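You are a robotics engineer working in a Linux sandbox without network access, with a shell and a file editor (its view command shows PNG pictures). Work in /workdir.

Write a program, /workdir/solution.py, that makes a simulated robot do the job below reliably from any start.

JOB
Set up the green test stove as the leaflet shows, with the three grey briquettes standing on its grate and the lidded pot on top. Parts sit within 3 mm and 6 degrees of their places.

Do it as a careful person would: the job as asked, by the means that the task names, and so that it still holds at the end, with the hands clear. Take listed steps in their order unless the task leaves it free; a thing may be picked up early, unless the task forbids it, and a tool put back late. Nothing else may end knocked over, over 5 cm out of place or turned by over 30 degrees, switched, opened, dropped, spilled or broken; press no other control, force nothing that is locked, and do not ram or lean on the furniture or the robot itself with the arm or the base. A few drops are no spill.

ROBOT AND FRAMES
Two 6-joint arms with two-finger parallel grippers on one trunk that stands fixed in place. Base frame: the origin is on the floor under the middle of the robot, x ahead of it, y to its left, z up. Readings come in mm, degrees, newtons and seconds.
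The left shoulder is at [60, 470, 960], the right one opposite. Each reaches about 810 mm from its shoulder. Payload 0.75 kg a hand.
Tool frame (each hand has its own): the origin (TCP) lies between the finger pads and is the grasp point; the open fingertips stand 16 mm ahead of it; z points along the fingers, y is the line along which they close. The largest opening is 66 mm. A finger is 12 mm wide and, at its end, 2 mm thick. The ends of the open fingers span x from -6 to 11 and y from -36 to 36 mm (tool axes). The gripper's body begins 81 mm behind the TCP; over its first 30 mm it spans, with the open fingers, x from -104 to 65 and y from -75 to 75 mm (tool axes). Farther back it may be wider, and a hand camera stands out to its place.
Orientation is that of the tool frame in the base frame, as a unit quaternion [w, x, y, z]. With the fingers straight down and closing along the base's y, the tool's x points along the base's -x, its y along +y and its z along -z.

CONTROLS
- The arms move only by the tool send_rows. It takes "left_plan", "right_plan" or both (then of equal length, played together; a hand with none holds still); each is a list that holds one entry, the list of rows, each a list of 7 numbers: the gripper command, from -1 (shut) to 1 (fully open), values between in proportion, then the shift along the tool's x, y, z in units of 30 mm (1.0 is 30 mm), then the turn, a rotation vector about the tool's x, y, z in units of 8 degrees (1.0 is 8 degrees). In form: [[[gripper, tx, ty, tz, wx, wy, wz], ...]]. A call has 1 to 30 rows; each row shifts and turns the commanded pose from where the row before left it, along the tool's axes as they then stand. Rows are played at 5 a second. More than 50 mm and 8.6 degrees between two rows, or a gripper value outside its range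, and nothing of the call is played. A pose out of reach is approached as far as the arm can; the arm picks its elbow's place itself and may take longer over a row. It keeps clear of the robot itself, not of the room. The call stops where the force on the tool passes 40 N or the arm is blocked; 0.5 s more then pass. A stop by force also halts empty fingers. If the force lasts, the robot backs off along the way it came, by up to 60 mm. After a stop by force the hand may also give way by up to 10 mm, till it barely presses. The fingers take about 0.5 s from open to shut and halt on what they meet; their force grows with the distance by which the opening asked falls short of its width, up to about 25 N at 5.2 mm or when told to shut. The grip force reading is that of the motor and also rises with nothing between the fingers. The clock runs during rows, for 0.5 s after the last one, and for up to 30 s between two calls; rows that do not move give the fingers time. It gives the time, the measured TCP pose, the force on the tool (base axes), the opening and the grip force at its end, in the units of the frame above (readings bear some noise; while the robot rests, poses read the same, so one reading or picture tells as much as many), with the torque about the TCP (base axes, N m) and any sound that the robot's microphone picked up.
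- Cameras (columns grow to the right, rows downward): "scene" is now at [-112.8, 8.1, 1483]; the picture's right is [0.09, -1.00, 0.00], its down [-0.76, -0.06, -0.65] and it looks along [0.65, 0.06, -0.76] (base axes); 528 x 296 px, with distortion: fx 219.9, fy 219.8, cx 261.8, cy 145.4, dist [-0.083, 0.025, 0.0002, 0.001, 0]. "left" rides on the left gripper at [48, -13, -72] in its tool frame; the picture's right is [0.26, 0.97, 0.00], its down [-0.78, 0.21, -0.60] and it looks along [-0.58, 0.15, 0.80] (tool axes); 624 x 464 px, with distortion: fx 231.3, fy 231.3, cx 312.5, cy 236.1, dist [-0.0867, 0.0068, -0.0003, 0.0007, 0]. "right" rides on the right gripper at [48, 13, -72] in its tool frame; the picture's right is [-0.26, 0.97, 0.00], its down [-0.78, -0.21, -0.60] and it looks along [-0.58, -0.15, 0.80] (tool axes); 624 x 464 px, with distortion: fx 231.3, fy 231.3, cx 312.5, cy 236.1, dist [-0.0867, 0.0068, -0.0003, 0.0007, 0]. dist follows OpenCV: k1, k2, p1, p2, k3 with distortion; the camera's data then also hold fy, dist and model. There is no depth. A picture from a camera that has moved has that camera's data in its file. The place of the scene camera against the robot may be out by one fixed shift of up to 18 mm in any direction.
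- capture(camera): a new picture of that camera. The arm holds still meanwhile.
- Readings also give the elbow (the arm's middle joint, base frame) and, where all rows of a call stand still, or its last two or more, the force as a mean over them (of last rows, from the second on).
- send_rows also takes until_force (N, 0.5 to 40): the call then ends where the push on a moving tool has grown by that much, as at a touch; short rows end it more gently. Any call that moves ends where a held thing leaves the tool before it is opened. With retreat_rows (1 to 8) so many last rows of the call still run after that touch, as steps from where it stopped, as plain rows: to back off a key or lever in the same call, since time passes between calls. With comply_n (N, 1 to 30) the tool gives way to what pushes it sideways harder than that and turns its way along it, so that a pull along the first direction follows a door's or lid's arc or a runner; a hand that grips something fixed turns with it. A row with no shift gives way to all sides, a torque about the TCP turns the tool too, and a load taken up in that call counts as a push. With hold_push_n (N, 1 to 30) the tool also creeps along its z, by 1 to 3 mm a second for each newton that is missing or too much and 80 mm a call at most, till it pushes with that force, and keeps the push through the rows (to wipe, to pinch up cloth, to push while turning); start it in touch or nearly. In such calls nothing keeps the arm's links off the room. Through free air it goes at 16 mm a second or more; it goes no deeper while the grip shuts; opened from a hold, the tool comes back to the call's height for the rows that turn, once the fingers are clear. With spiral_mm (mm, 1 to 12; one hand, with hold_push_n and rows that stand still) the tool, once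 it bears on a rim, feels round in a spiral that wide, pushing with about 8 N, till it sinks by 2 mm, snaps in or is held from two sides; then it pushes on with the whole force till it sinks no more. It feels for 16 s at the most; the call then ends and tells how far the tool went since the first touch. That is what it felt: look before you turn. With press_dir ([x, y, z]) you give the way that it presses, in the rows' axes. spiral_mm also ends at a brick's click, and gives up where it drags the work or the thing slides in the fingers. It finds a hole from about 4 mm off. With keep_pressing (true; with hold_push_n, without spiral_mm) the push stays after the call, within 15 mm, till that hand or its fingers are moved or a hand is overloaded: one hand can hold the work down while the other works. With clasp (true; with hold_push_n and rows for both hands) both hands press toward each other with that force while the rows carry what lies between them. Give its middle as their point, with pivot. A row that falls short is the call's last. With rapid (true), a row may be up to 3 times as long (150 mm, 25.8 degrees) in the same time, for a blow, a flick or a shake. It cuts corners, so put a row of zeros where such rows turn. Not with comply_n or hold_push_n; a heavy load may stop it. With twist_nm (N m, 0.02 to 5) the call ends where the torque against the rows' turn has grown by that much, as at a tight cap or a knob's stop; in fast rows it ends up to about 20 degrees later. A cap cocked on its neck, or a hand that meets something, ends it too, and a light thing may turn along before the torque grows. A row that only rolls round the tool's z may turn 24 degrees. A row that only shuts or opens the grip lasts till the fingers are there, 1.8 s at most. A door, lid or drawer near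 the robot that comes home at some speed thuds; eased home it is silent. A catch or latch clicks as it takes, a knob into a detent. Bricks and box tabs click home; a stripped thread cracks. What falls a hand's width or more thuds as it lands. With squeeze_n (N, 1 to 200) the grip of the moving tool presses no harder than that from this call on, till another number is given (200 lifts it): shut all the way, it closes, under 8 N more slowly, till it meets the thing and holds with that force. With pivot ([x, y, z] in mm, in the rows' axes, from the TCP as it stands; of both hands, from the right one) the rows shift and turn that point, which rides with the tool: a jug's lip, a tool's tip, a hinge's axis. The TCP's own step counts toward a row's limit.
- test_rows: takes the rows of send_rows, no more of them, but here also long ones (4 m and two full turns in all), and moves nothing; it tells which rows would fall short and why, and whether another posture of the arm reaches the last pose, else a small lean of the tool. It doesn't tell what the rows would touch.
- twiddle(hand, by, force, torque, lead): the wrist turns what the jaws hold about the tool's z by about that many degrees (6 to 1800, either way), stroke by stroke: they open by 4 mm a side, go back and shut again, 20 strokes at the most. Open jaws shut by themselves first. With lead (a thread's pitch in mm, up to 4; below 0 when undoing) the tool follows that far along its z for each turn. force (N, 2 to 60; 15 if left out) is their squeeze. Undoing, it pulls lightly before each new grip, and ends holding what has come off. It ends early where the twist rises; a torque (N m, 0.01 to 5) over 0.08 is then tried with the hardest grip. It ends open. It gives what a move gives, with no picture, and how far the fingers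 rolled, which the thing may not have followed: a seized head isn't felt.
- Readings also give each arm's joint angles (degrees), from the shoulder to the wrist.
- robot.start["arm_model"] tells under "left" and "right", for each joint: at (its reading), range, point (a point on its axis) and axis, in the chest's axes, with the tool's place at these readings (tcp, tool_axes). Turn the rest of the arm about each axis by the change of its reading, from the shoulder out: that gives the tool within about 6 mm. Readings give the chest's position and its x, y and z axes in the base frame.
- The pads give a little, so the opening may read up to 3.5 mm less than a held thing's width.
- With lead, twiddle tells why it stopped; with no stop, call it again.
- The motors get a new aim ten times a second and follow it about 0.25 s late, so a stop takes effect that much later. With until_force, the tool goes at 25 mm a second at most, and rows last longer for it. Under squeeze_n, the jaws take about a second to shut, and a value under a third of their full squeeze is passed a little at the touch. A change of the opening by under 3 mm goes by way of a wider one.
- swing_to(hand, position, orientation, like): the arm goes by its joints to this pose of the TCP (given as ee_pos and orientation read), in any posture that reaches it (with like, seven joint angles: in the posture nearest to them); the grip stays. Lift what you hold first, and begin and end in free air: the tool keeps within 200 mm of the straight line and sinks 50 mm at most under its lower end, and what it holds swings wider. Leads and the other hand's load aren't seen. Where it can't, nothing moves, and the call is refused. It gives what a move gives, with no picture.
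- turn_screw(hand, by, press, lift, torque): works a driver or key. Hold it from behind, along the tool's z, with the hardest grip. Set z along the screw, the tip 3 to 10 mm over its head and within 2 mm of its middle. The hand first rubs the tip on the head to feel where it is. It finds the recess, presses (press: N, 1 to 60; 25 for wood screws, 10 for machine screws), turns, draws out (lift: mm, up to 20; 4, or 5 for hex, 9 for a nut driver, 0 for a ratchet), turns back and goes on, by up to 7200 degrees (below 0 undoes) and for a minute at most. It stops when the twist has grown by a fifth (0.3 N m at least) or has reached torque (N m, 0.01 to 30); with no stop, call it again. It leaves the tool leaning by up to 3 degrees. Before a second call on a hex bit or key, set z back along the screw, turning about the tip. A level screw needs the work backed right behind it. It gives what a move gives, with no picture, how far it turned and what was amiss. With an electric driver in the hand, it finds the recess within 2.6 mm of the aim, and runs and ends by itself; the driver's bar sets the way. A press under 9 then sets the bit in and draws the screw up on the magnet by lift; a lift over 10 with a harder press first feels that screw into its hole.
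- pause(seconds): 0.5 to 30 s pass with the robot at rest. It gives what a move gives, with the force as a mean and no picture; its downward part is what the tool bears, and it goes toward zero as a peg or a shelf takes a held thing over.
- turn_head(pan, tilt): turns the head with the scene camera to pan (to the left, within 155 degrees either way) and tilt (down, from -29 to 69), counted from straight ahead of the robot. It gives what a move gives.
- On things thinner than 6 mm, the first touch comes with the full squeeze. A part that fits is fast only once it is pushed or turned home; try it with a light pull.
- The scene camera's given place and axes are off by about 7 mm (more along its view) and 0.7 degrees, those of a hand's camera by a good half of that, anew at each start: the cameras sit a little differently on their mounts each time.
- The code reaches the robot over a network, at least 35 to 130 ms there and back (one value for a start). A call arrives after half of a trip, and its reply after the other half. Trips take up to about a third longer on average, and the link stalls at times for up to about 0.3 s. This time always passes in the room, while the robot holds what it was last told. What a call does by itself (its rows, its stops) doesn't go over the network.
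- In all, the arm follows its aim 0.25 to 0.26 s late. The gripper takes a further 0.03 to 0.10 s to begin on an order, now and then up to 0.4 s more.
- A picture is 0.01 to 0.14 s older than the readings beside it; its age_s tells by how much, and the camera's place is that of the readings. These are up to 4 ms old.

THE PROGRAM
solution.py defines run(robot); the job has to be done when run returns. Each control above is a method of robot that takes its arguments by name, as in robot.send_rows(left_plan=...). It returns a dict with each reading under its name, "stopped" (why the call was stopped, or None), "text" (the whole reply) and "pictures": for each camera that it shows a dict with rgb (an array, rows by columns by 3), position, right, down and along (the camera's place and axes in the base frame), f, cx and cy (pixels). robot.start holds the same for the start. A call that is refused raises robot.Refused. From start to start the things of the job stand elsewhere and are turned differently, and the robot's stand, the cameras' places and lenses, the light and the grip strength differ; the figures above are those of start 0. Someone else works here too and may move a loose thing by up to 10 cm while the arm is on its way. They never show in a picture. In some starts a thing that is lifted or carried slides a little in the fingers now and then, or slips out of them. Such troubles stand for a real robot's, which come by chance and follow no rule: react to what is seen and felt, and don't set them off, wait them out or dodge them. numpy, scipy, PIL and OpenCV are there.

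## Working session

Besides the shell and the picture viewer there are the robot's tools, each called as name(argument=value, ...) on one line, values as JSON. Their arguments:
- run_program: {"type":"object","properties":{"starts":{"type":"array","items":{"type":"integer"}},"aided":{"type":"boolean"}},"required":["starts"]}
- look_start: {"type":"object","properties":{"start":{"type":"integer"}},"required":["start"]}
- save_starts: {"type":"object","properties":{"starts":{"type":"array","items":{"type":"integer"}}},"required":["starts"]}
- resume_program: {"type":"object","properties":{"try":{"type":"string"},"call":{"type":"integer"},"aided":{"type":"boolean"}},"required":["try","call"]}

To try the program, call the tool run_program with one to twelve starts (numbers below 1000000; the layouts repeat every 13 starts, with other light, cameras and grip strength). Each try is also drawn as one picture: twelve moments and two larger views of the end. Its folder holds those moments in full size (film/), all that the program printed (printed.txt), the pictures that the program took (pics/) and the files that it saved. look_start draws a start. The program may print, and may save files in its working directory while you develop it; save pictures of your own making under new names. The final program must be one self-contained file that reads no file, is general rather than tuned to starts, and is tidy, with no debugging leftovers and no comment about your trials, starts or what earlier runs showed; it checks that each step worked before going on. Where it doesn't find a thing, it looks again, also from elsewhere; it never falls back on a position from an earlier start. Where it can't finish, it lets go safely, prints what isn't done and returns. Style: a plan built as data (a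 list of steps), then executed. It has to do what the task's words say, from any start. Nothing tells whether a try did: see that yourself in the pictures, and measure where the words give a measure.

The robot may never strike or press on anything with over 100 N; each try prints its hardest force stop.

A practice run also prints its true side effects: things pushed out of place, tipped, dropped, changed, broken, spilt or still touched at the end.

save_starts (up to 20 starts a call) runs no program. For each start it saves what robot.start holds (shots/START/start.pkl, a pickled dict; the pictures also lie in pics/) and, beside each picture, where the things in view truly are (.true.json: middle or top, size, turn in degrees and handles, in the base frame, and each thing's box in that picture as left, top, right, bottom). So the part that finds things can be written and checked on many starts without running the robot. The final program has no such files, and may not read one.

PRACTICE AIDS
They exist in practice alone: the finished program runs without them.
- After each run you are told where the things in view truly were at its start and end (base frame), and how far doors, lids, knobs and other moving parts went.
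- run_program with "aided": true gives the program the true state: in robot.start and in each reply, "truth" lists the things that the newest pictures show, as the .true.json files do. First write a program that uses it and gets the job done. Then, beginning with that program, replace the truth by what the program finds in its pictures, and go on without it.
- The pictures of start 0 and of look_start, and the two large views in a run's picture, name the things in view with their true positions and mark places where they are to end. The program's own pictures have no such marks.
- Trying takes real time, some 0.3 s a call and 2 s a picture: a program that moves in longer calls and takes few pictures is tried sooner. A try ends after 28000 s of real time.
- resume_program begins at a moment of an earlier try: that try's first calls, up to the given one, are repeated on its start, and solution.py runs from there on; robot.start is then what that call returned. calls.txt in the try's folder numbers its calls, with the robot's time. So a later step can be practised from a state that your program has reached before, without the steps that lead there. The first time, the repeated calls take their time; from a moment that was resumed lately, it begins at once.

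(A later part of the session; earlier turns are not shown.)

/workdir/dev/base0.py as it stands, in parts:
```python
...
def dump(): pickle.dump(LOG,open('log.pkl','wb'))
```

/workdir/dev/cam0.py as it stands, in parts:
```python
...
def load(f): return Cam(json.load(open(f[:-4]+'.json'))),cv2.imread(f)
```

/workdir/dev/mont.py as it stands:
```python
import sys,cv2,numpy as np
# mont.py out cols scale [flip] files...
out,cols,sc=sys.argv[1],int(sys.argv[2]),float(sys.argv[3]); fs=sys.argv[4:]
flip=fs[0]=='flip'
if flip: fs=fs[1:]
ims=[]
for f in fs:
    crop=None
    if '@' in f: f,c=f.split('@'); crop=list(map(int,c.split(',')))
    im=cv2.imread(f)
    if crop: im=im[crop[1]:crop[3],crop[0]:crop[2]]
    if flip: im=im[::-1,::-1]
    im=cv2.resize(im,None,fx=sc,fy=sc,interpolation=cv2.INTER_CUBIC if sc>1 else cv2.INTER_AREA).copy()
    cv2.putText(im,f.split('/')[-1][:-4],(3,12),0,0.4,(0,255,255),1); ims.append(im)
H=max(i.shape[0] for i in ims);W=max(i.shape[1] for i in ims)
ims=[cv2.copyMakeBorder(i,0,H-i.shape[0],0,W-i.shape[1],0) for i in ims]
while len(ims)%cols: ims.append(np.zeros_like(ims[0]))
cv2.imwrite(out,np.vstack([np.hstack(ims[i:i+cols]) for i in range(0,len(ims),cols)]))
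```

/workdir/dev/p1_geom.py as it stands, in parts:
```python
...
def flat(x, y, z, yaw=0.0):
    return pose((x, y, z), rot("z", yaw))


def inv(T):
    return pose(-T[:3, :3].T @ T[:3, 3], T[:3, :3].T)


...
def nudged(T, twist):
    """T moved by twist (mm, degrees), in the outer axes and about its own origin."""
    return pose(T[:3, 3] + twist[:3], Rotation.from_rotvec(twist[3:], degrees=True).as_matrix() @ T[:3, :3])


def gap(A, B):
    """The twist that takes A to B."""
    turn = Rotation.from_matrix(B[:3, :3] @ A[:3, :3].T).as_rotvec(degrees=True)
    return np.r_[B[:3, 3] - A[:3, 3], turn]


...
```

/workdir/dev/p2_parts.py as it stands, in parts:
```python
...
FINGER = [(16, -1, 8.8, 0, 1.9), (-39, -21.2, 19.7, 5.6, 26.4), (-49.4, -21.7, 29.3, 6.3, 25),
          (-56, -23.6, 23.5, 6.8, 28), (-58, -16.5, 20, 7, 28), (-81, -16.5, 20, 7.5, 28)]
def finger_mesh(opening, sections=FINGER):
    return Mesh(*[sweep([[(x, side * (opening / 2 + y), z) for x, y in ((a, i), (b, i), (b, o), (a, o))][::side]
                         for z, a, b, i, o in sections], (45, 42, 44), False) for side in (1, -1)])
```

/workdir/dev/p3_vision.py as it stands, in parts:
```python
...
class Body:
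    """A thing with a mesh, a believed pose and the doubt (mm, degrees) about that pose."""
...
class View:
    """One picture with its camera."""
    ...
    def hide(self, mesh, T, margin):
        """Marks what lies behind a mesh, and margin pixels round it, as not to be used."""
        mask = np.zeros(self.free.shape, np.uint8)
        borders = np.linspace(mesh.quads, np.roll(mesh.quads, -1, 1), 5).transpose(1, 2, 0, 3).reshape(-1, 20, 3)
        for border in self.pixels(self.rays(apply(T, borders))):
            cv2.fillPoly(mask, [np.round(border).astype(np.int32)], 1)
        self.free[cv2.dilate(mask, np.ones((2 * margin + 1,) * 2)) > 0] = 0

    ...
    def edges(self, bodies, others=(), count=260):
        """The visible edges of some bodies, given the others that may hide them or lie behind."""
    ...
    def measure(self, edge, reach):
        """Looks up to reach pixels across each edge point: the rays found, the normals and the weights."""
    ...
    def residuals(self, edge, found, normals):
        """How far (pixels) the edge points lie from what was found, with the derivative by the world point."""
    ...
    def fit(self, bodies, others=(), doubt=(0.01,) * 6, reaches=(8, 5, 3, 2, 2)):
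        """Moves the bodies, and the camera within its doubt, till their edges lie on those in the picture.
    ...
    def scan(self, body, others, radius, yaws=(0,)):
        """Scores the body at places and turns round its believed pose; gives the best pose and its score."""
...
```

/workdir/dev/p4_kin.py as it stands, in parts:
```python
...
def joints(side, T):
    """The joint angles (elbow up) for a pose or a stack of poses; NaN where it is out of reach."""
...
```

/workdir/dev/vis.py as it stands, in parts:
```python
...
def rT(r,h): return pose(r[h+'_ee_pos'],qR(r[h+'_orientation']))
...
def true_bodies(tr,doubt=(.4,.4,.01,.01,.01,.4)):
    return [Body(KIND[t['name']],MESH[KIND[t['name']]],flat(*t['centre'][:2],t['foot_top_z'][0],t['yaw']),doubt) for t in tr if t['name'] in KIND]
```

```bash
cd /workdir; cat dev/p3_vision.py dev/p4_kin.py dev/vis.py
```

```text
# ---------------------------------------------------------------- fitting meshes to pictures

class Body:
    """A thing with a mesh, a believed pose and the doubt (mm, degrees) about that pose."""

    def __init__(self, kind, mesh, T, doubt=(10, 10, 0.01, 0.01, 0.01, 10)):
        self.kind, self.mesh, self.T = kind, mesh, T
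        self.doubt = np.array(doubt, float)
        self.held = False
        self.match = 0.0
        self.seen = 0


class Edges:
    """Points on a body's visible edges, with the change of colour expected across each."""

    def __init__(self, body, points, runs, change, outer):
        self.body, self.points, self.runs, self.change, self.outer = body, points, runs, change, outer

    def response(self, slope):
        """How well changes of colour suit the points. On the outline any change counts a little."""
        size = np.linalg.norm(slope, axis=-1) + 1e-6
        along = np.maximum((slope * self.change).sum(-1), 0)
        return np.maximum(along * along / size, 0.3 * size * self.outer)


class View:
    """One picture with its camera."""

    def __init__(self, picture, T=None):
        self.rgb = np.asarray(picture["rgb"], np.float32)
        self.size = np.array(self.rgb.shape[1::-1])
        self.f = np.array([picture["f"], picture.get("fy", picture["f"])])
        self.centre = np.array([picture["cx"], picture["cy"]])
        self.dist = np.array(picture.get("dist", np.zeros(5)), float)
        axes = np.array([picture["right"], picture["down"], picture["along"]], float).T
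        self.T = pose(picture["position"], Rotation.from_matrix(axes).as_matrix()) if T is None else T
        self.smooth = cv2.GaussianBlur(self.rgb, (0, 0), 0.7)
        self.free = np.zeros(self.rgb.shape[:2], np.float32)
        self.free[2:-2, 2:-2] = 1

    def pixels(self, rays):
        k1, k2, p1, p2, k3 = self.dist
        x, y = rays[..., 0], rays[..., 1]
        r2 = np.minimum(x * x + y * y, 6.0)
        gain = 1 + r2 * (k1 + r2 * (k2 + r2 * k3))
        bent = np.stack([x * gain + 2 * p1 * x * y + p2 * (r2 + 2 * x * x),
                         y * gain + 2 * p2 * x * y + p1 * (r2 + 2 * y * y)], -1)
        return bent * self.f + self.centre

    def rays(self, points):
        local = apply(inv(self.T), points)
        return local[..., :2] / np.maximum(local[..., 2:], 5.0)

    def on_level(self, pixels, z):
        """Where the lines of sight through these pixels meet the height z."""
        K = np.array([[self.f[0], 0, self.centre[0]], [0, self.f[1], self.centre[1]], [0, 0, 1]])
        xy = cv2.undistortPoints(np.asarray(pixels, float).reshape(-1, 1, 2), K, self.dist)[:, 0]
        sight = np.c_[xy, np.ones(len(xy))] @ self.T[:3, :3].T
        return self.T[:3, 3] + sight * ((z - self.T[2, 3]) / np.minimum(sight[:, 2], -1e-3))[:, None]

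    def sample(self, image, rays):
        uv = self.pixels(rays).astype(np.float32)
        return cv2.remap(image, uv[..., 0], uv[..., 1], cv2.INTER_LINEAR)

    def hide(self, mesh, T, margin):
        """Marks what lies behind a mesh, and margin pixels round it, as not to be used."""
        mask = np.zeros(self.free.shape, np.uint8)
        borders = np.linspace(mesh.quads, np.roll(mesh.quads, -1, 1), 5).transpose(1, 2, 0, 3).reshape(-1, 20, 3)
        for border in self.pixels(self.rays(apply(T, borders))):
            cv2.fillPoly(mask, [np.round(border).astype(np.int32)], 1)
        self.free[cv2.dilate(mask, np.ones((2 * margin + 1,) * 2)) > 0] = 0

    def across(self, points, runs):
        """The rays to edge points and the unit normals of the edges in the picture."""
        rays = self.rays(points)
        along = unit(self.rays(points + 0.2 * runs) - rays)
        return rays, along[..., ::-1] * (1, -1)

    def edges(self, bodies, others=(), count=260):
        """The visible edges of some bodies, given the others that may hide them or lie behind."""
        everything = list(bodies) + [b for b in others if b not in bodies]
        quads = np.concatenate([apply(inv(self.T) @ b.T, b.mesh.quads) for b in everything])
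        paint = np.concatenate([b.mesh.colours * (0.5 + 0.5 * np.maximum(b.mesh.normals @ b.T[2, :3], -0.3))[:, None]
                                for b in everything] + [[TABLE]])
        found = []
        for body in bodies:
            eye = apply(inv(body.T), self.T[:3, 3])
            spacing = 2.0 * norm(eye) / self.f[0]
            points, runs = body.mesh.outline(eye, spacing)
            if len(points) > 2 * count:
                points, runs = body.mesh.outline(eye, spacing * len(points) / (2 * count))
            world = apply(body.T, points)
            rays, normals = self.across(world, runs @ body.T[:3, :3].T)
            keep = self.sample(self.free, rays[None])[0] > 0.99
            edge = Edges(body, points[:0], runs[:0], None, None)
            if keep.any():
                side = 1.2 * normals[keep] / self.f[0]
                face, depth = cast(quads, np.concatenate([rays[keep], rays[keep] + side, rays[keep] - side]))
                face, depth = face.reshape(3, -1), depth.reshape(3, -1)
                change = paint[face[1]] - paint[face[2]]
                contrast = np.linalg.norm(change, axis=1) / (paint[face[1]] + paint[face[2]] + 40).mean(1)
                good = (depth[0] > apply(inv(self.T), world[keep])[:, 2] - 0.8) & (contrast > 0.12)
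                keep[keep] = good
                edge = Edges(body, points[keep], runs[keep], unit(change[good]), (face[1:, good] < 0).any(0))
            edge.keep = keep
            edge.picked = body.mesh.picked
            found.append(edge)
        return found

    def measure(self, edge, reach):
        """Looks up to reach pixels across each edge point: the rays found, the normals and the weights."""
        T = edge.body.T
        rays, normals = self.across(apply(T, edge.points), edge.runs @ T[:3, :3].T)
        steps = np.arange(-reach - 1.5, reach + 1.6, 0.5)
        probes = rays[:, None] + normals[:, None] * (steps / self.f[0])[:, None]
        colours = self.sample(self.smooth, probes)
        response = edge.response((colours[:, 2:] - colours[:, :-2]).swapaxes(0, 1)).T
        strength = response / (colours[:, 1:-1].mean(2) + 40) * (self.sample(self.free, probes)[:, 1:-1] > 0.99)
        middle = response[:, 1:-1]
        peak = (middle >= response[:, :-2]) & (middle > response[:, 2:]) & (strength[:, 1:-1] > 0.025)
        merit = peak * np.sqrt(np.clip(strength[:, 1:-1], 0, 0.3)) * np.exp(-0.5 * (steps[2:-2] / (0.8 * reach)) ** 2)
        k, rows = merit.argmax(1) + 1, np.arange(len(rays))
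        before, at, after = (response[rows, k + i] for i in (-1, 0, 1))
        offset = steps[k + 1] + 0.25 * (before - after) / np.minimum(before - 2 * at + after, -1e-6)
        weight = (merit.max(1) > 0) * np.clip(strength[rows, k] / 0.12, 0, 1)
        return rays + normals * (np.where(weight > 0, offset, 0) / self.f[0])[:, None], normals, weight

    def residuals(self, edge, found, normals):
        """How far (pixels) the edge points lie from what was found, with the derivative by the world point."""
        world = apply(edge.body.T, edge.points)
        local = apply(inv(self.T), world)
        depth = np.maximum(local[:, 2:], 5.0)
        rays = local[:, :2] / depth
        slope = np.c_[normals, -(normals * rays).sum(1)] * self.f[0] / depth @ self.T[:3, :3].T
        return ((rays - found) * normals).sum(1) * self.f[0], slope, world

    def fit(self, bodies, others=(), doubt=(0.01,) * 6, reaches=(8, 5, 3, 2, 2)):
        """Moves the bodies, and the camera within its doubt, till their edges lie on those in the picture.

        Held bodies ride with the camera. Each body is left with the share of its edge points that match.
        """
        riders = [b for b in list(others) + list(bodies) if b.held]
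        stiffness = 1 / np.concatenate([b.doubt for b in bodies] + [np.array(doubt, float)]) ** 2
        moved = np.zeros(len(stiffness))
        for turn, reach in enumerate(reaches):
            if turn % 2 == 0:
                edges = self.edges(bodies, others)
            measured = [self.measure(e, reach) if len(e.points) else None for e in edges]
            for _ in range(3):
                H, g = np.diag(stiffness), stiffness * moved
                for i, (edge, result) in enumerate(zip(edges, measured)):
                    if result is None:
                        continue
                    error, slope, world = self.residuals(edge, *result[:2])
                    J = np.zeros((len(error), len(moved)))
                    J[:, 6 * i:6 * i + 6] = np.c_[slope, np.radians(np.cross(world - edge.body.T[:3, 3], slope))]
                    if not edge.body.held:
                        J[:, -6:] = -np.c_[slope, np.radians(np.cross(world - self.T[:3, 3], slope))]
                    weight = 0.7 * result[2] / (1 + (error / (0.3 * reach)) ** 2) ** 2
                    H += J.T @ (J * weight[:, None])
                    g += J.T @ (weight * error)
                step = -np.linalg.solve(H, g)
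                moved += step
                for i, body in enumerate(bodies):
                    body.T = nudged(body.T, step[6 * i:6 * i + 6])
                before, self.T = self.T, nudged(self.T, step[-6:])
                for body in dict.fromkeys(riders):
                    body.T = self.T @ inv(before) @ body.T
        self.spread = np.sqrt(np.diag(np.linalg.inv(H))).reshape(-1, 6)
        for edge, result in zip(edges, measured):
            edge.body.seen = len(edge.points)
            edge.body.match = 0.0
            if result is not None:
                error = self.residuals(edge, *result[:2])[0]
                edge.body.match = float(np.mean((np.abs(error) < 1.0) & (result[2] > 0)))
        self.last = (edges, measured)

    def scan(self, body, others, radius, yaws=(0,)):
        """Scores the body at places and turns round its believed pose; gives the best pose and its score."""
        home = body.T
        pixel = norm(home[:3, 3] - self.T[:3, 3]) / self.f[0]
        stride = max(2.0 * pixel, radius / 14)
        span = np.arange(-math.ceil(radius / stride), math.ceil(radius / stride) + 1) * stride
        shifts = np.array([(x, y, 0) for x in span for y in span if math.hypot(x, y) <= radius + stride / 2])
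        gauge = max(1.0, 0.6 * stride / pixel)
        blurred = cv2.GaussianBlur(self.rgb, (0, 0), 0.8 * gauge)
        best = (home, -1.0)
        for yaw in yaws:
            body.T = nudged(home, np.array([0, 0, 0, 0, 0, yaw], float))
            free, self.free = self.free, np.ones_like(self.free)
            edge = self.edges([body], others, 90)[0]
            self.free = free
            if len(edge.points) < 8:
                continue
            rays, normals = self.across(apply(body.T, edge.points) + shifts[:, None], edge.runs @ body.T[:3, :3].T)
            a, b = (self.sample(blurred, rays + normals * side * gauge / self.f[0]) for side in (1, -1))
            strength = np.minimum(edge.response(a - b) / ((a + b).mean(2) / 2 + 40), 0.5)
            shown = self.sample(self.free, rays) > 0.99
            scores = (np.sqrt(strength) * shown).sum(1) / np.maximum(shown.sum(1), 0.5 * len(edge.points))
            if scores.max() > best[1]:
                best = (shifted(body.T, shifts[scores.argmax()]), float(scores.max()))
        body.T = home
        return best


# ---------------------------------------------------------------- the arm's geometry

UPPER, CRANK, FORE, WRIST = 300.0, 59.5, 300.0, 199.7
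SHOULDER = {"left": np.array([60.0, 470.0, 960.0]), "right": np.array([60.0, -470.0, 960.0])}
JOINT_SIGN = {"left": np.array([-1, 1, 1, -1, 1, -1]), "right": np.ones(6)}
JOINT_LOW = np.array([-170, -95, 26, -150, 14, -170])
JOINT_HIGH = np.array([170, 67, 165, 150, 120, 170])


def turns(axis, degrees):
    """Rotation matrices about y or z for an array of angles."""
    c, s = np.cos(np.radians(degrees)), np.sin(np.radians(degrees))
    o, i = np.zeros_like(c), np.ones_like(c)
    rows = [[c, -s, o], [s, c, o], [o, o, i]] if axis == "z" else [[c, o, s], [o, i, o], [-s, o, c]]
    return np.moveaxis(np.array(rows), (0, 1), (-2, -1))


def links(side, q):
    """The frames after each joint, the last of them at the TCP."""
    T, frames = pose(SHOULDER[side]), []
    for axis, angle, offset in zip("zyyzyz", q, [(0, 0, 0), (0, 0, 0), (CRANK, 0, UPPER), (0, 0, FORE), (0, 0, 0), (0, 0, WRIST)]):
        T = T @ pose(offset, turns(axis, angle))
        frames.append(T)
    return frames


def joints(side, T):
    """The joint angles (elbow up) for a pose or a stack of poses; NaN where it is out of reach."""
    R = T[..., :3, :3]
    w = T[..., :3, 3] - WRIST * R[..., :, 2] - SHOULDER[side]
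    out, upper, crank = np.hypot(w[..., 0], w[..., 1]), math.hypot(UPPER, CRANK), math.atan2(CRANK, UPPER)
    cos = (out ** 2 + w[..., 2] ** 2 - upper ** 2 - FORE ** 2) / (2 * upper * FORE)
    bend = np.arccos(np.where(np.abs(cos) <= 1, cos, np.nan))
    lean = np.arctan2(out, w[..., 2]) - np.arctan2(FORE * np.sin(bend), upper + FORE * np.cos(bend))
    q1, q2, q3 = np.degrees([np.arctan2(w[..., 1], w[..., 0]), lean - crank, bend + crank])
    W = np.swapaxes(turns("z", q1) @ turns("y", q2 + q3), -1, -2) @ R
    wrist = np.degrees([np.arctan2(W[..., 1, 2], W[..., 0, 2]), np.arccos(np.clip(W[..., 2, 2], -1, 1)),
                        np.arctan2(W[..., 2, 1], -W[..., 2, 0])])
    return np.stack([q1, q2, q3, *wrist], -1)


def reachable(q):
    return ((q > JOINT_LOW) & (q < JOINT_HIGH)).all(-1)


def pointing(heading, pitch=0.0):
    """Fingers down, then leant by pitch so that they point toward the heading; they close across it."""
    return rot("z", heading) @ rot("y", -pitch) @ np.diag([-1.0, 1.0, -1.0])
import sys,os,json,pickle,glob,time
D='/workdir/dev'
for f in ('p1_geom.py','p2_parts.py','p3_vision.py','p4_kin.py'): exec(compile(open(D+'/'+f).read(),f,'exec'))
np.set_printoptions(precision=2,suppress=True,linewidth=170)
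def picture(f):
    d=json.load(open(f[:-4]+'.json')); d['rgb']=cv2.imread(f)[:,:,::-1].copy(); return d
def overlay(v,sc=3,pad=12,size=400,flip=True):
    edges,meas=v.last; pts=[]
    for e,m in zip(edges,meas):
        if m is None: continue
        err=v.residuals(e,*m[:2])[0]
        pts+=[(uv,(0,255,0) if abs(r)<1 and w>0 else (0,0,255) if w>0 else (255,0,255)) for uv,r,w in zip(v.pixels(v.rays(apply(e.body.T,e.points))),err,m[2])]
    if not pts: return np.zeros((size,size,3),np.uint8)
    uv=np.array([p for p,_ in pts]); c=(uv.min(0)+uv.max(0))/2; s=size/((uv.max(0)-uv.min(0)).max()+2*pad)
    k=-s if flip else s
    M=np.array([[k,0,size/2-k*c[0]],[0,k,size/2-k*c[1]]])
    im=cv2.warpAffine((255*(v.rgb[:,:,::-1]/255)**0.7).astype(np.uint8),M,(size,size),flags=cv2.INTER_CUBIC)
    for p,col in pts: cv2.circle(im,tuple(int(x) for x in np.round((M@np.r_[p,1])*16)),18,col,-1,cv2.LINE_AA,4)
    return im
def sheet(ims,cols,out='pics/m.png'):
    ims=list(ims)
    while len(ims)%cols: ims.append(np.zeros_like(ims[0]))
    cv2.imwrite(out,np.vstack([np.hstack(ims[i:i+cols]) for i in range(0,len(ims),cols)]))
def label(im,t): cv2.putText(im,t,(3,14),0,0.45,(0,255,255),1,cv2.LINE_AA); return im

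def qR(q): return Rotation.from_quat([q[1],q[2],q[3],q[0]]).as_matrix()
def jq(r,h): return np.array(r[h+'_joint angles'])[[0,1,3,4,5,6]]*JOINT_SIGN[h]
def rT(r,h): return pose(r[h+'_ee_pos'],qR(r[h+'_orientation']))
KIND={'silver ash pan':'pan','black grate':'grate','grey test briquette':'briquette','clay fire ring':'ring','black pot rest':'rest','silver test pot':'pot','silver pot lid':'lid','green stove body':'stove'}
def true_bodies(tr,doubt=(.4,.4,.01,.01,.01,.4)):
    return [Body(KIND[t['name']],MESH[KIND[t['name']]],flat(*t['centre'][:2],t['foot_top_z'][0],t['yaw']),doubt) for t in tr if t['name'] in KIND]
```

```bash
cd /workdir; cat dev/e4.py dev/k1.py; cat dev/base0.py | head -80; python3 -c "
import json
for t in json.load(open('shots/0/pics/000_scene.true.json')): print(t)
" 2>/dev/null || ls shots/0 shots/0/pics
```

```text
import pickle
def quat(R):
    x,y,z,w=Rotation.from_matrix(R).as_quat(); return [float(w),float(x),float(y),float(z)]
def run(robot):
    S=np.array([t['centre'] for t in robot.start['truth'] if 'stove body' in t['name']][0])
    rng=np.random.default_rng(1); LOG=[]
    def sw(h,T):
        return robot.swing_to(hand=h,position=T[:3,3].tolist(),orientation=quat(T[:3,:3]))
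    park={'left':pose((220,330,1090),pointing(-40,10)),'right':pose((260,-420,1060),pointing(20,10))}
    for h in park: sw(h,park[h])
    for h,sg in (('left',1),('right',-1)):
        az=np.degrees(np.arctan2(*(S-SHOULDER[h])[1::-1])); Ts=[]
        while len(Ts)<20:
            R=pointing(az+rng.uniform(-150,150),rng.uniform(-25,50))@rot('x',rng.uniform(-15,15))
            p=S+[0,0,25]-R@unit(np.array([-48+rng.uniform(0,35),13*sg,72]))*rng.uniform(110,190)
            T=pose(p,R); q=joints(h,T)
            if reachable(q) and p[2]>915 and p[1]<S[1]+90 and apply(T,(60,0,-80))[2]>900 and apply(T,(0,0,-200))[1]<S[1]+170: Ts.append((q[5],T))
        Ts=[T for _,T in sorted(Ts,key=lambda a:a[0])]
        R=pointing(az,25 if h=='left' else 45); T0=pose(S+[0,0,25]-R@unit(np.array([-35,13*sg,72]))*130,R)
        Ts+=[T0]+[nudged(T0,rng.normal(size=6)*[6,6,6,1.5,1.5,1.5]) for _ in range(7)]
        for T in Ts:
            try: r=dict(sw(h,T))
            except robot.Refused as e: print('refused',joints(h,T).round()); continue
            r2=dict(robot.pause(seconds=0.5)); c=robot.capture(camera=h)
            LOG.append(dict(h=h,cmd=T,first=r,state=r2,pic=c['pictures'][h],truth=c['truth']))
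            if r['stopped']: print(r['stopped'])
        sw(h,park[h])
    robot.turn_head(pan=0,tilt=50); c=robot.capture(camera='scene')
    pickle.dump((LOG,dict(robot.start),dict(c)),open('log.pkl','wb'))
exec(open('dev/vis.py').read())
OUT={}
for run in sys.argv[1:]:
  LOG,st,sc=pickle.load(open(f'runs/{run}/log.pkl','rb'))
  for h in('left','right'):
    D_=[d for d in LOG if d['h']==h]
    M0=inv(rT(st,h))@View(st['pictures'][h]).T; G=[]
    fm=finger_mesh(66,FINGER[:3])
    for d in D_[::3]:
        v=View(d['pic'],M0.copy()); b=Body('f',fm,np.eye(4),(1e-3,)*6); v.fit([b],doubt=(2,2,2,.25,.25,.25),reaches=(20,14,10,7,5,3,2,2)); G.append(np.r_[gap(M0,v.T),b.match])
    G=np.array(G); g=np.median(G,0); print(run,h,'mount',g,G.std(0)); M=nudged(M0,g[:6])
    res=[]
    for d in D_:
        v=View(d['pic']); Tr=rT(d['state'],h); Tr=v.T@inv(M0); v.T=Tr@M; v.hide(finger_mesh(66),Tr,3)
        B=true_bodies(sc['truth']); S=[b for b in B if b.kind=='stove'][0]; S.doubt[:]=1e-3; ST=S.T.copy()
        best=None
        Tb,s_=v.scan(S,[],45,range(-12,13,4)); v.T=ST@inv(Tb)@v.T
        v.fit([S],B,doubt=(10,10,10,4,4,4),reaches=(10,8,6,5,4,3,2,2))
        use=[b for b in B if b.kind in('stove','rest','grate','lid','pan')]
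        v.fit(use,B,doubt=(3,3,3,1,1,1),reaches=(4,3,2,2))
        res.append(dict(q=joints(h,Tr),cmd=d['cmd'],Tr=Tr,Tt=v.T@inv(M),match=S.match,spread=v.spread[-1],first=d['first'],state=d['state']))
    OUT[run,h]=res
    for r in res[::4]+res[-3:]:
        e=gap(r['Tr'],r['Tt']); print('  ',r['q'].round(0),'%.2f'%r['match'],e.round(1),'tool',(r['Tr'][:3,:3].T@e[3:]).round(1))
pickle.dump(OUT,open('dev/kin.pkl','wb'))
import numpy as np, pickle
from scipy.spatial.transform import Rotation as Rot
def qR(q): return Rot.from_quat([q[1],q[2],q[3],q[0]]).as_matrix()
def Rq(R):
    x,y,z,w=Rot.from_matrix(R).as_quat(); return [float(w),float(x),float(y),float(z)]
def Rz(a): return Rot.from_euler('z',a,degrees=True).as_matrix()
def Ry(a): return Rot.from_euler('y',a,degrees=True).as_matrix()
def Rx(a): return Rot.from_euler('x',a,degrees=True).as_matrix()
DOWN=np.diag([-1.,1,-1])
def down(yaw=0,pitch=0,roll=0): return Rz(yaw)@Ry(-pitch)@Rx(roll)@DOWN
LOG=[]
class Arm:
    def __init__(s,robot,h):
        s.r=robot;s.h=h;s.last=robot.start
        s.p,s.R=s.meas(); s.g=1.0
    def meas(s): return np.array(s.last[s.h+'_ee_pos']),qR(s.last[s.h+'_orientation'])
    def rows(s,p,R,step=40,ang=7.5,g=None):
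        p=np.array(p,float)
        rv=Rot.from_matrix(s.R.T@R).as_rotvec(degrees=True)
        n=int(max(1,np.ceil(np.linalg.norm(p-s.p)/step),np.ceil(np.linalg.norm(rv)/ang)))
        out=[];Rc=s.R
        for i in range(n):
            out.append([s.g,*(Rc.T@(p-s.p)/n/30),*(rv/n/8)])
            Rc=Rc@Rot.from_rotvec(rv/n,degrees=True).as_matrix()
        return [[float(v) for v in r] for r in out]
    def move(s,p,R=None,step=40,g=None,**kw):
        if R is None:R=s.R
        if g is not None:s.g=g
        rows=s.rows(p,R,step)
        for i in range(0,len(rows),30):
            s.last=s.r.send_rows(**{s.h+'_plan':[rows[i:i+30]]},**kw)
        s.p,s.R=np.array(p,float),R
        m,Rm=s.meas()
        print(s.h,'cmd',np.round(p,1),'err',np.round(m-s.p,1),np.round(Rot.from_matrix(Rm@R.T).as_rotvec(degrees=True),1),'F',s.last[s.h+'_force'],'J',s.last[s.h+'_joint angles'],s.last['stopped'],list(s.last.get('pictures',{})))
        return s.last
    def snap(s,tag='',cam=None):
        r=s.r.capture(camera=cam or s.h); r=dict(r); r['tag']=tag; LOG.append(r); return r
def dump(): pickle.dump(LOG,open('log.pkl','wb'))
time_s
things
```

View /workdir/start0/pics/000_scene.png

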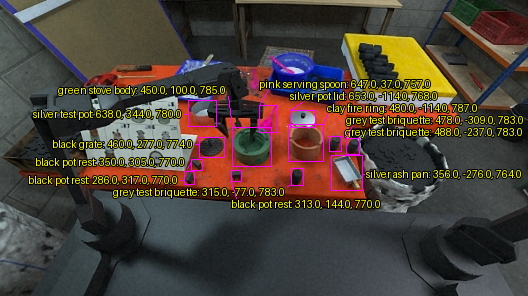

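```bash
cd /workdir; cat tl.py; python3 tl.py | cut -c1-260 | head -60; python3 -c "
import json
for t in json.load(open('shots/0/pics/000_scene.true.json'))['things'][:4]: print(t)
"; ls runs/007_start1/pics | tail -3
```

```text
import json,glob,pickle
for s in range(13):
    T={}
    for c in ['scene','left','right']:
        for t in json.load(open(f'shots/{s}/pics/000_{c}.true.json'))['things']:
            T[(t['name'],tuple(t['centre']))]=t
    d=pickle.load(open(f'shots/{s}/start.pkl','rb'))
    print('---',s,d['left_ee_pos'],d['right_ee_pos'],d['head pan, tilt'],d['chest position'])
    for k in sorted(T):
        t=T[k];print('  ',t['name'],t['centre'],t['size'],t['yaw'],t['foot_top_z'],{a:b for a,b in t.items() if a not in('name','centre','size','yaw','tilt','foot_top_z','box')})
--- 0 [334.0, 116.9, 984.4] [308.4, -737.5, 1072.5] [4.9, 49.4] [-0.0, -0.1, 960.0]
   black grate [460.0, 277.0, 774.0] [104.0, 104.0, 48.0] -84.0 [750.0, 798.0] {}
   black pot rest [286.0, 317.0, 770.0] [38.0, 16.0, 40.0] -10.0 [750.0, 790.0] {}
   black pot rest [313.0, 144.0, 770.0] [38.0, 16.0, 40.0] 102.0 [750.0, 790.0] {}
   black pot rest [350.0, 305.0, 770.0] [38.0, 16.0, 40.0] -124.0 [750.0, 790.0] {}
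   clay fire ring [480.0, -114.0, 787.0] [131.0, 129.0, 75.0] -103.0 [750.0, 825.0] {}
   green stove body [450.0, 100.0, 785.0] [150.0, 150.0, 71.0] -45.0 [750.0, 821.0] {}
   grey test briquette [315.0, -77.0, 783.0] [35.0, 35.0, 66.0] -48.0 [750.0, 816.0] {}
   grey test briquette [478.0, -309.0, 783.0] [35.0, 35.0, 66.0] -4.0 [750.0, 816.0] {}
   grey test briquette [488.0, -237.0, 783.0] [35.0, 35.0, 66.0] -95.0 [750.0, 816.0] {}
   pink serving spoon [647.0, 37.0, 757.0] [198.0, 56.0, 16.0] 166.0 [748.0, 766.0] {}
   silver ash pan [356.0, -276.0, 764.0] [68.0, 140.0, 29.0] -71.0 [750.0, 779.0] {}
   silver pot lid [653.0, -114.0, 768.0] [118.0, 118.0, 37.0] -86.0 [750.0, 787.0] {}
   silver test pot [638.0, 344.0, 780.0] [154.0, 114.0, 60.0] 84.0 [750.0, 810.0] {}
--- 1 [327.7, 135.3, 1055.5] [321.1, -149.6, 1028.8] [14.5, 59.4] [-0.0, 0.2, 960.0]
   black grate [461.0, 280.0, 774.0] [104.0, 104.0, 48.0] -93.0 [750.0, 798.0] {}
   black pot rest [286.0, 275.0, 770.0] [38.0, 16.0, 40.0] -52.0 [750.0, 790.0] {}
   black pot rest [300.0, 163.0, 770.0] [38.0, 16.0, 40.0] 26.0 [750.0, 790.0] {}
   black pot rest [346.0, 279.0, 770.0] [38.0, 16.0, 40.0] -142.0 [750.0, 790.0] {}
   clay fire ring [476.0, -92.0, 787.0] [131.0, 129.0, 75.0] -89.0 [750.0, 825.0] {}
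   green stove body [450.0, 100.0, 785.0] [150.0, 150.0, 71.0] -45.0 [750.0, 821.0] {}
   grey test briquette [322.0, -74.0, 783.0] [35.0, 35.0, 66.0] 137.0 [750.0, 816.0] {}
   grey test briquette [468.0, -232.0, 783.0] [35.0, 35.0, 66.0] -107.0 [750.0, 816.0] {}
   grey test briquette [480.0, -294.0, 783.0] [35.0, 35.0, 66.0] -17.0 [750.0, 816.0] {}
   pink serving spoon [647.0, 37.0, 757.0] [198.0, 56.0, 16.0] 166.0 [748.0, 766.0] {}
   silver ash pan [348.0, -209.0, 764.0] [68.0, 140.0, 29.0] -10.0 [750.0, 779.0] {}
   silver pot lid [627.0, -99.0, 768.0] [118.0, 118.0, 37.0] -97.0 [750.0, 787.0] {}
   silver test pot [622.0, 289.0, 780.0] [154.0, 114.0, 60.0] 5.0 [750.0, 810.0] {}
--- 2 [336.8, 107.4, 983.9] [302.3, -184.6, 1098.6] [-7.4, 61.2] [-0.2, 0.0, 959.9]
   black grate [469.0, 274.0, 774.0] [104.0, 104.0, 48.0] -88.0 [750.0, 798.0] {}
   black pot rest [284.0, 375.0, 770.0] [38.0, 16.0, 40.0] -139.0 [750.0, 790.0] {}
   black pot rest [300.0, -13.0, 770.0] [38.0, 16.0, 40.0] 59.0 [750.0, 790.0] {}
   black pot rest [333.0, 304.0, 770.0] [38.0, 16.0, 40.0] 13.0 [750.0, 790.0] {}
   clay fire ring [432.0, -94.0, 787.0] [131.0, 129.0, 75.0] -94.0 [750.0, 825.0] {}
   green stove body [450.0, 100.0, 785.0] [150.0, 150.0, 71.0] -45.0 [750.0, 821.0] {}
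   grey test briquette [323.0, -111.0, 783.0] [35.0, 35.0, 66.0] -13.0 [750.0, 816.0] {}
   grey test briquette [433.0, -295.0, 783.0] [35.0, 35.0, 66.0] 79.0 [750.0, 816.0] {}
   grey test briquette [494.0, -200.0, 783.0] [35.0, 35.0, 66.0] -90.0 [750.0, 816.0] {}
   pink serving spoon [647.0, 38.0, 757.0] [198.0, 56.0, 16.0] 166.0 [748.0, 766.0] {}
   silver ash pan [382.0, -223.0, 764.0] [68.0, 140.0, 29.0] -91.0 [750.0, 779.0] {}
   silver pot lid [614.0, -126.0, 768.0] [118.0, 118.0, 37.0] -137.0 [750.0, 787.0] {}
   silver test pot [630.0, 293.0, 780.0] [154.0, 114.0, 60.0] -78.0 [750.0, 810.0] {}
--- 3 [348.2, 60.9, 983.5] [333.0, -252.9, 1073.9] [-13.5, 56.7] [-0.0, 0.0, 960.0]
   black grate [387.0, 275.0, 774.0] [104.0, 104.0, 48.0] -96.0 [750.0, 798.0] {}
   black pot rest [257.0, 37.0, 770.0] [38.0, 16.0, 40.0] -177.0 [750.0, 790.0] {}
   black pot rest [280.0, 286.0, 770.0] [38.0, 16.0, 40.0] -85.0 [750.0, 790.0] {}
   black pot rest [281.0, -61.0, 770.0] [38.0, 16.0, 40.0] -1.0 [750.0, 790.0] {}
   clay fire ring [420.0, -90.0, 787.0] [131.0, 129.0, 75.0] -90.0 [750.0, 825.0] {}
   green stove body [400.0, 100.0, 785.0] [150.0, 150.0, 71.0] -45.0 [750.0, 821.0] {}
   grey test briquette [363.0, -231.0, 783.0] [35.0, 35.0, 66.0] 91.0 [750.0, 816.0] {}
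   grey test briquette [441.0, -189.0, 783.0] [35.0, 35.0, 66.0] -95.0 [750.0, 816.0] {}
   grey test briquette [465.0, -260.0, 783.0] [35.0, 35.0, 66.0] 40.0 [750.0, 816.0] {}
   pink serving spoon [597.0, 38.0, 757.0] [198.0, 56.0, 16.0] 166.0 [748.0, 766.0] {}
   silver ash pan [281.0, -233.0, 764.0] [68.0, 140.0, 29.0] 8.0 [750.0, 779.0] {}
   silver pot lid [600.0, -96.0, 768.0] [118.0, 118.0, 37.0] 174.0 [750.0, 787.0] {}
   silver test pot [566.0, 284.0, 780.0] [154.0, 114.0, 60.0] 2.0 [750.0, 810.0] {}
--- 4 [345.5, 75.9, 983.2] [308.9, -282.1, 1101.4] [-16.9, 48.1] [-0.0, -0.1, 960.1]
   black grate [533.0, 225.0, 774.0] [104.0, 104.0, 48.0] -94.0 [750.0, 798.0] {}
   black pot rest [352.0, 7.0, 770.0] [38.0, 16.0, 40.0] 97.0 [750.0, 790.0] {}
   black pot rest [359.0, 170.0, 770.0] [38.0, 16.0, 40.0] -53.0 [750.0, 790.0] {}
{'name': 'silver ash pan', 'centre': [356.0, -276.0, 764.0], 'size': [68.0, 140.0, 29.0], 'yaw': -71.0, 'tilt': 0, 'foot_top_z': [750.0, 779.0], 'box': [331, 155, 362, 190]}
{'name': 'black grate', 'centre': [460.0, 277.0, 774.0], 'size': [104.0, 104.0, 48.0], 'yaw': -84.0, 'tilt': 0, 'foot_top_z': [750.0, 798.0], 'box': [199, 137, 224, 157]}
{'name': 'grey test briquette', 'centre': [315.0, -77.0, 783.0], 'size': [35.0, 35.0, 66.0], 'yaw': -48.0, 'tilt': 0, 'foot_top_z': [750.0, 816.0], 'box': [291, 168, 303, 185]}
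{'name': 'grey test briquette', 'centre': [488.0, -237.0, 783.0], 'size': [35.0, 35.0, 66.0], 'yaw': -95.0, 'tilt': 0, 'foot_top_z': [750.0, 816.0], 'box': [329, 136, 341, 151]}
195_right.png
198_scene.json
198_scene.png
```

```bash
cd /workdir; python3 - <<'E'
import json,pickle
K={'silver ash pan':'pan','black grate':'grate','grey test briquette':'b','clay fire ring':'ring','black pot rest':'r','silver test pot':'pot','silver pot lid':'lid','green stove body':'S'}
L={}
for s in range(13):
    T={}
    for c in ['scene','left','right']:
        for t in json.load(open(f'shots/{s}/pics/000_{c}.true.json'))['things']:
            T[(t['name'],tuple(t['centre']))]=t
    L[s]=list(T.values())
    o=sorted((K[t['name']],int(t['centre'][0]),int(t['centre'][1]),int(t['yaw'])) for t in T.values() if t['name'] in K)
    print(s,' '.join(f"{k}({x},{y}"+(f",{a})" if k in('pan','r','pot','ring') else ')') for k,x,y,a in o))
pickle.dump(L,open('dev/layouts.pkl','wb'))
E
python3 dev/mont.py pics/m.png 1 2.2 runs/007_start1/pics/198_scene.png@90,30,450,240 runs/007_start3/pics/$(ls runs/007_start3/pics | grep scene.png | tail -1)@90,30,450,240
```

```text
0 S(450,100) b(315,-77) b(478,-309) b(488,-237) grate(460,277) lid(653,-114) pan(356,-276,-71) pot(638,344,84) r(286,317,-10) r(313,144,102) r(350,305,-124) ring(480,-114,-103)
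1 S(450,100) b(322,-74) b(468,-232) b(480,-294) grate(461,280) lid(627,-99) pan(348,-209,-10) pot(622,289,5) r(286,275,-52) r(300,163,26) r(346,279,-142) ring(476,-92,-89)
2 S(450,100) b(323,-111) b(433,-295) b(494,-200) grate(469,274) lid(614,-126) pan(382,-223,-91) pot(630,293,-78) r(284,375,-139) r(300,-13,59) r(333,304,13) ring(432,-94,-94)
3 S(400,100) b(363,-231) b(441,-189) b(465,-260) grate(387,275) lid(600,-96) pan(281,-233,8) pot(566,284,2) r(257,37,-177) r(280,286,-85) r(281,-61,-1) ring(420,-90,-90)
4 S(500,50) b(472,-263) b(539,-326) b(575,-261) grate(533,225) lid(688,-268) pan(384,-299,178) pot(741,145,-39) r(352,7,97) r(359,170,-53) r(418,193,55) ring(533,-157,88)
5 S(450,100) b(381,-308) b(395,-52) b(501,-243) grate(459,281) lid(634,-250) pan(359,-182,-16) pot(611,291,-93) r(288,269,-139) r(305,93,-175) r(366,283,34) ring(501,-96,-89)
6 S(400,150) b(335,-237) b(422,-210) b(439,-153) grate(418,322) lid(581,-67) pan(286,-118,13) pot(590,296,-89) r(241,198,-34) r(254,110,-58) r(265,285,-164) ring(420,-40,-90)
7 S(450,100) b(362,-47) b(430,-217) b(510,-292) grate(481,282) lid(632,-233) pan(342,-214,-8) pot(686,189,-96) r(290,188,79) r(309,291,1) r(382,263,166) ring(470,-90,-90)
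8 S(500,150) b(343,-73) b(413,-45) b(521,-171) grate(551,325) lid(660,-93) pan(391,-185,-68) pot(738,248,173) r(344,165,14) r(356,50,-16) r(395,287,-165) ring(516,-43,-93)
9 S(450,100) b(305,-272) b(450,-288) b(487,-225) grate(449,283) lid(653,-165) pan(312,-143,-179) pot(710,174,-7) r(307,-35,-12) r(308,129,-175) r(316,270,-61) ring(503,-116,-97)
10 S(450,100) b(365,-86) b(456,-256) b(526,-309) grate(456,271) lid(647,-158) pan(349,-223,-177) pot(696,191,-86) r(300,187,-100) r(306,293,19) r(351,287,94) ring(477,-131,-93)
11 S(400,50) b(387,-332) b(458,-261) b(470,-340) grate(391,222) lid(595,-146) pan(303,-267,4) pot(660,148,-6) r(246,76,-82) r(258,142,-92) r(287,217,18) ring(423,-149,-90)
12 S(500,100) b(398,-263) b(473,-290) b(499,-230) grate(531,277) lid(665,-182) pan(381,-100,-176) pot(690,201,-87) r(337,243,-16) r(357,196,8) r(397,272,58) ring(520,-90,-90)
```

View /workdir/pics/m.png

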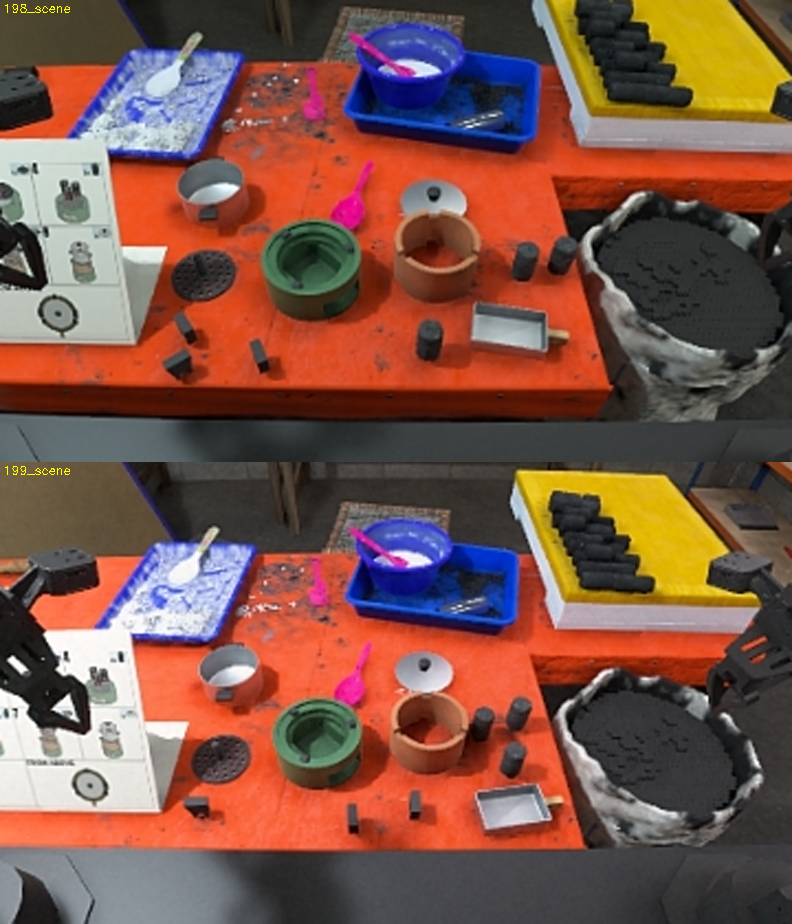

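```bash
cd /workdir; cat > dev/k2.py <<'E'
exec(open('dev/vis.py').read())
OUT={}
def score(v,B):
    s=0;n=0
    for e in v.edges(B,B,120):
        if len(e.points)<5: continue
        m=v.measure(e,2); err=v.residuals(e,*m[:2])[0]
        w=0.3 if e.body.kind=='stove' else 1
        s+=w*((np.abs(err)<1)*m[2]).sum(); n+=w*len(err)
    return s/max(n,1)
for run in sys.argv[1:]:
  LOG,st,sc=pickle.load(open(f'runs/{run}/log.pkl','rb'))
  for h in('left','right'):
    D_=[d for d in LOG if d['h']==h]
    M0=inv(rT(st,h))@View(st['pictures'][h]).T; G=[]
    fm=finger_mesh(66,FINGER[:3])
    for d in D_:
        v=View(d['pic'],M0.copy()); b=Body('f',fm,np.eye(4),(1e-3,)*6); v.fit([b],doubt=(2,2,2,.25,.25,.25),reaches=(20,14,10,7,5,3,2,2)); G.append(np.r_[gap(M0,v.T),b.match])
    G=np.array(G); G=G[np.argsort(-G[:,6])[:10]]; g=np.median(G,0); print(run,h,'mount',g,G.std(0)); M=nudged(M0,g[:6])
    res=[]
    B=true_bodies(sc['truth']); S=[b for b in B if b.kind=='stove'][0]; S.doubt[:]=1e-3; T0=[b.T.copy() for b in B]; ST=S.T.copy()
    for d in D_:
        for b,T in zip(B,T0): b.T=T.copy()
        v=View(d['pic']); Tr=v.T@inv(M0); v.T=Tr@M; v.hide(finger_mesh(66),Tr,3)
        Tb,s_=v.scan(S,[],45,range(-12,13,4)); v.T=ST@inv(Tb)@v.T
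        v.fit([S],B,doubt=(10,10,10,4,4,4),reaches=(10,8,6,5,4,3,2,2))
        C=v.T.copy(); sc_=[]
        for a in np.arange(-24,24.1,1.0):
            v.T=ST@flat(0,0,0,a)@inv(ST)@C; sc_.append((score(v,B),a))
        a=max(sc_)[1]; v.T=ST@flat(0,0,0,a)@inv(ST)@C
        use=[b for b in B if b.kind in('stove','rest','grate','lid','pan','briquette','pot')]
        v.fit(use,B,doubt=(3,3,3,1,1,1),reaches=(4,3,2,2))
        res.append(dict(q=joints(h,Tr),cmd=d['cmd'],Tr=Tr,Tt=v.T@inv(M),C=v.T,M=M,match=S.match,score=score(v,B),spread=v.spread[-1],first=d['first'],state=d['state'],a=a))
    OUT[run,h]=res
pickle.dump(OUT,open('dev/kin_%s.pkl'%sys.argv[1],'wb'))
E
time (python3 dev/k2.py 007_start0 & python3 dev/k2.py 007_start1; wait; python3 dev/k2.py 007_start3)
```

```text
007_start0 left mount [ 0.98  3.31 -2.22 -0.04 -0.03 -0.1   0.69] [0.03 0.04 0.03 0.02 0.02 0.02 0.02]
007_start0 right mount [ 2.43 -1.63 -1.16 -0.1  -0.1   0.09  0.53] [0.59 0.58 1.44 0.08 0.06 0.19 0.03]
007_start1 left mount [ 0.81 -3.92 -0.32  0.06  0.01 -0.09  0.39] [0.08 0.04 0.13 0.06 0.06 0.06 0.01]
007_start1 right mount [-3.61  0.84  1.17 -0.13 -0.02 -0.05  0.61] [0.06 0.09 0.06 0.04 0.05 0.04 0.01]
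007_start3 left mount [ 1.71 -0.23 -1.58 -0.    0.03 -0.14  0.69] [0.02 0.06 0.02 0.02 0.01 0.01 0.01]
007_start3 right mount [-3.72  2.05  3.01  0.1  -0.2  -0.37  0.51] [0.35 0.2  1.02 0.07 0.05 0.08 0.04]
real	3m22.899s
user	5m10.809s
sys	0m1.722s
```

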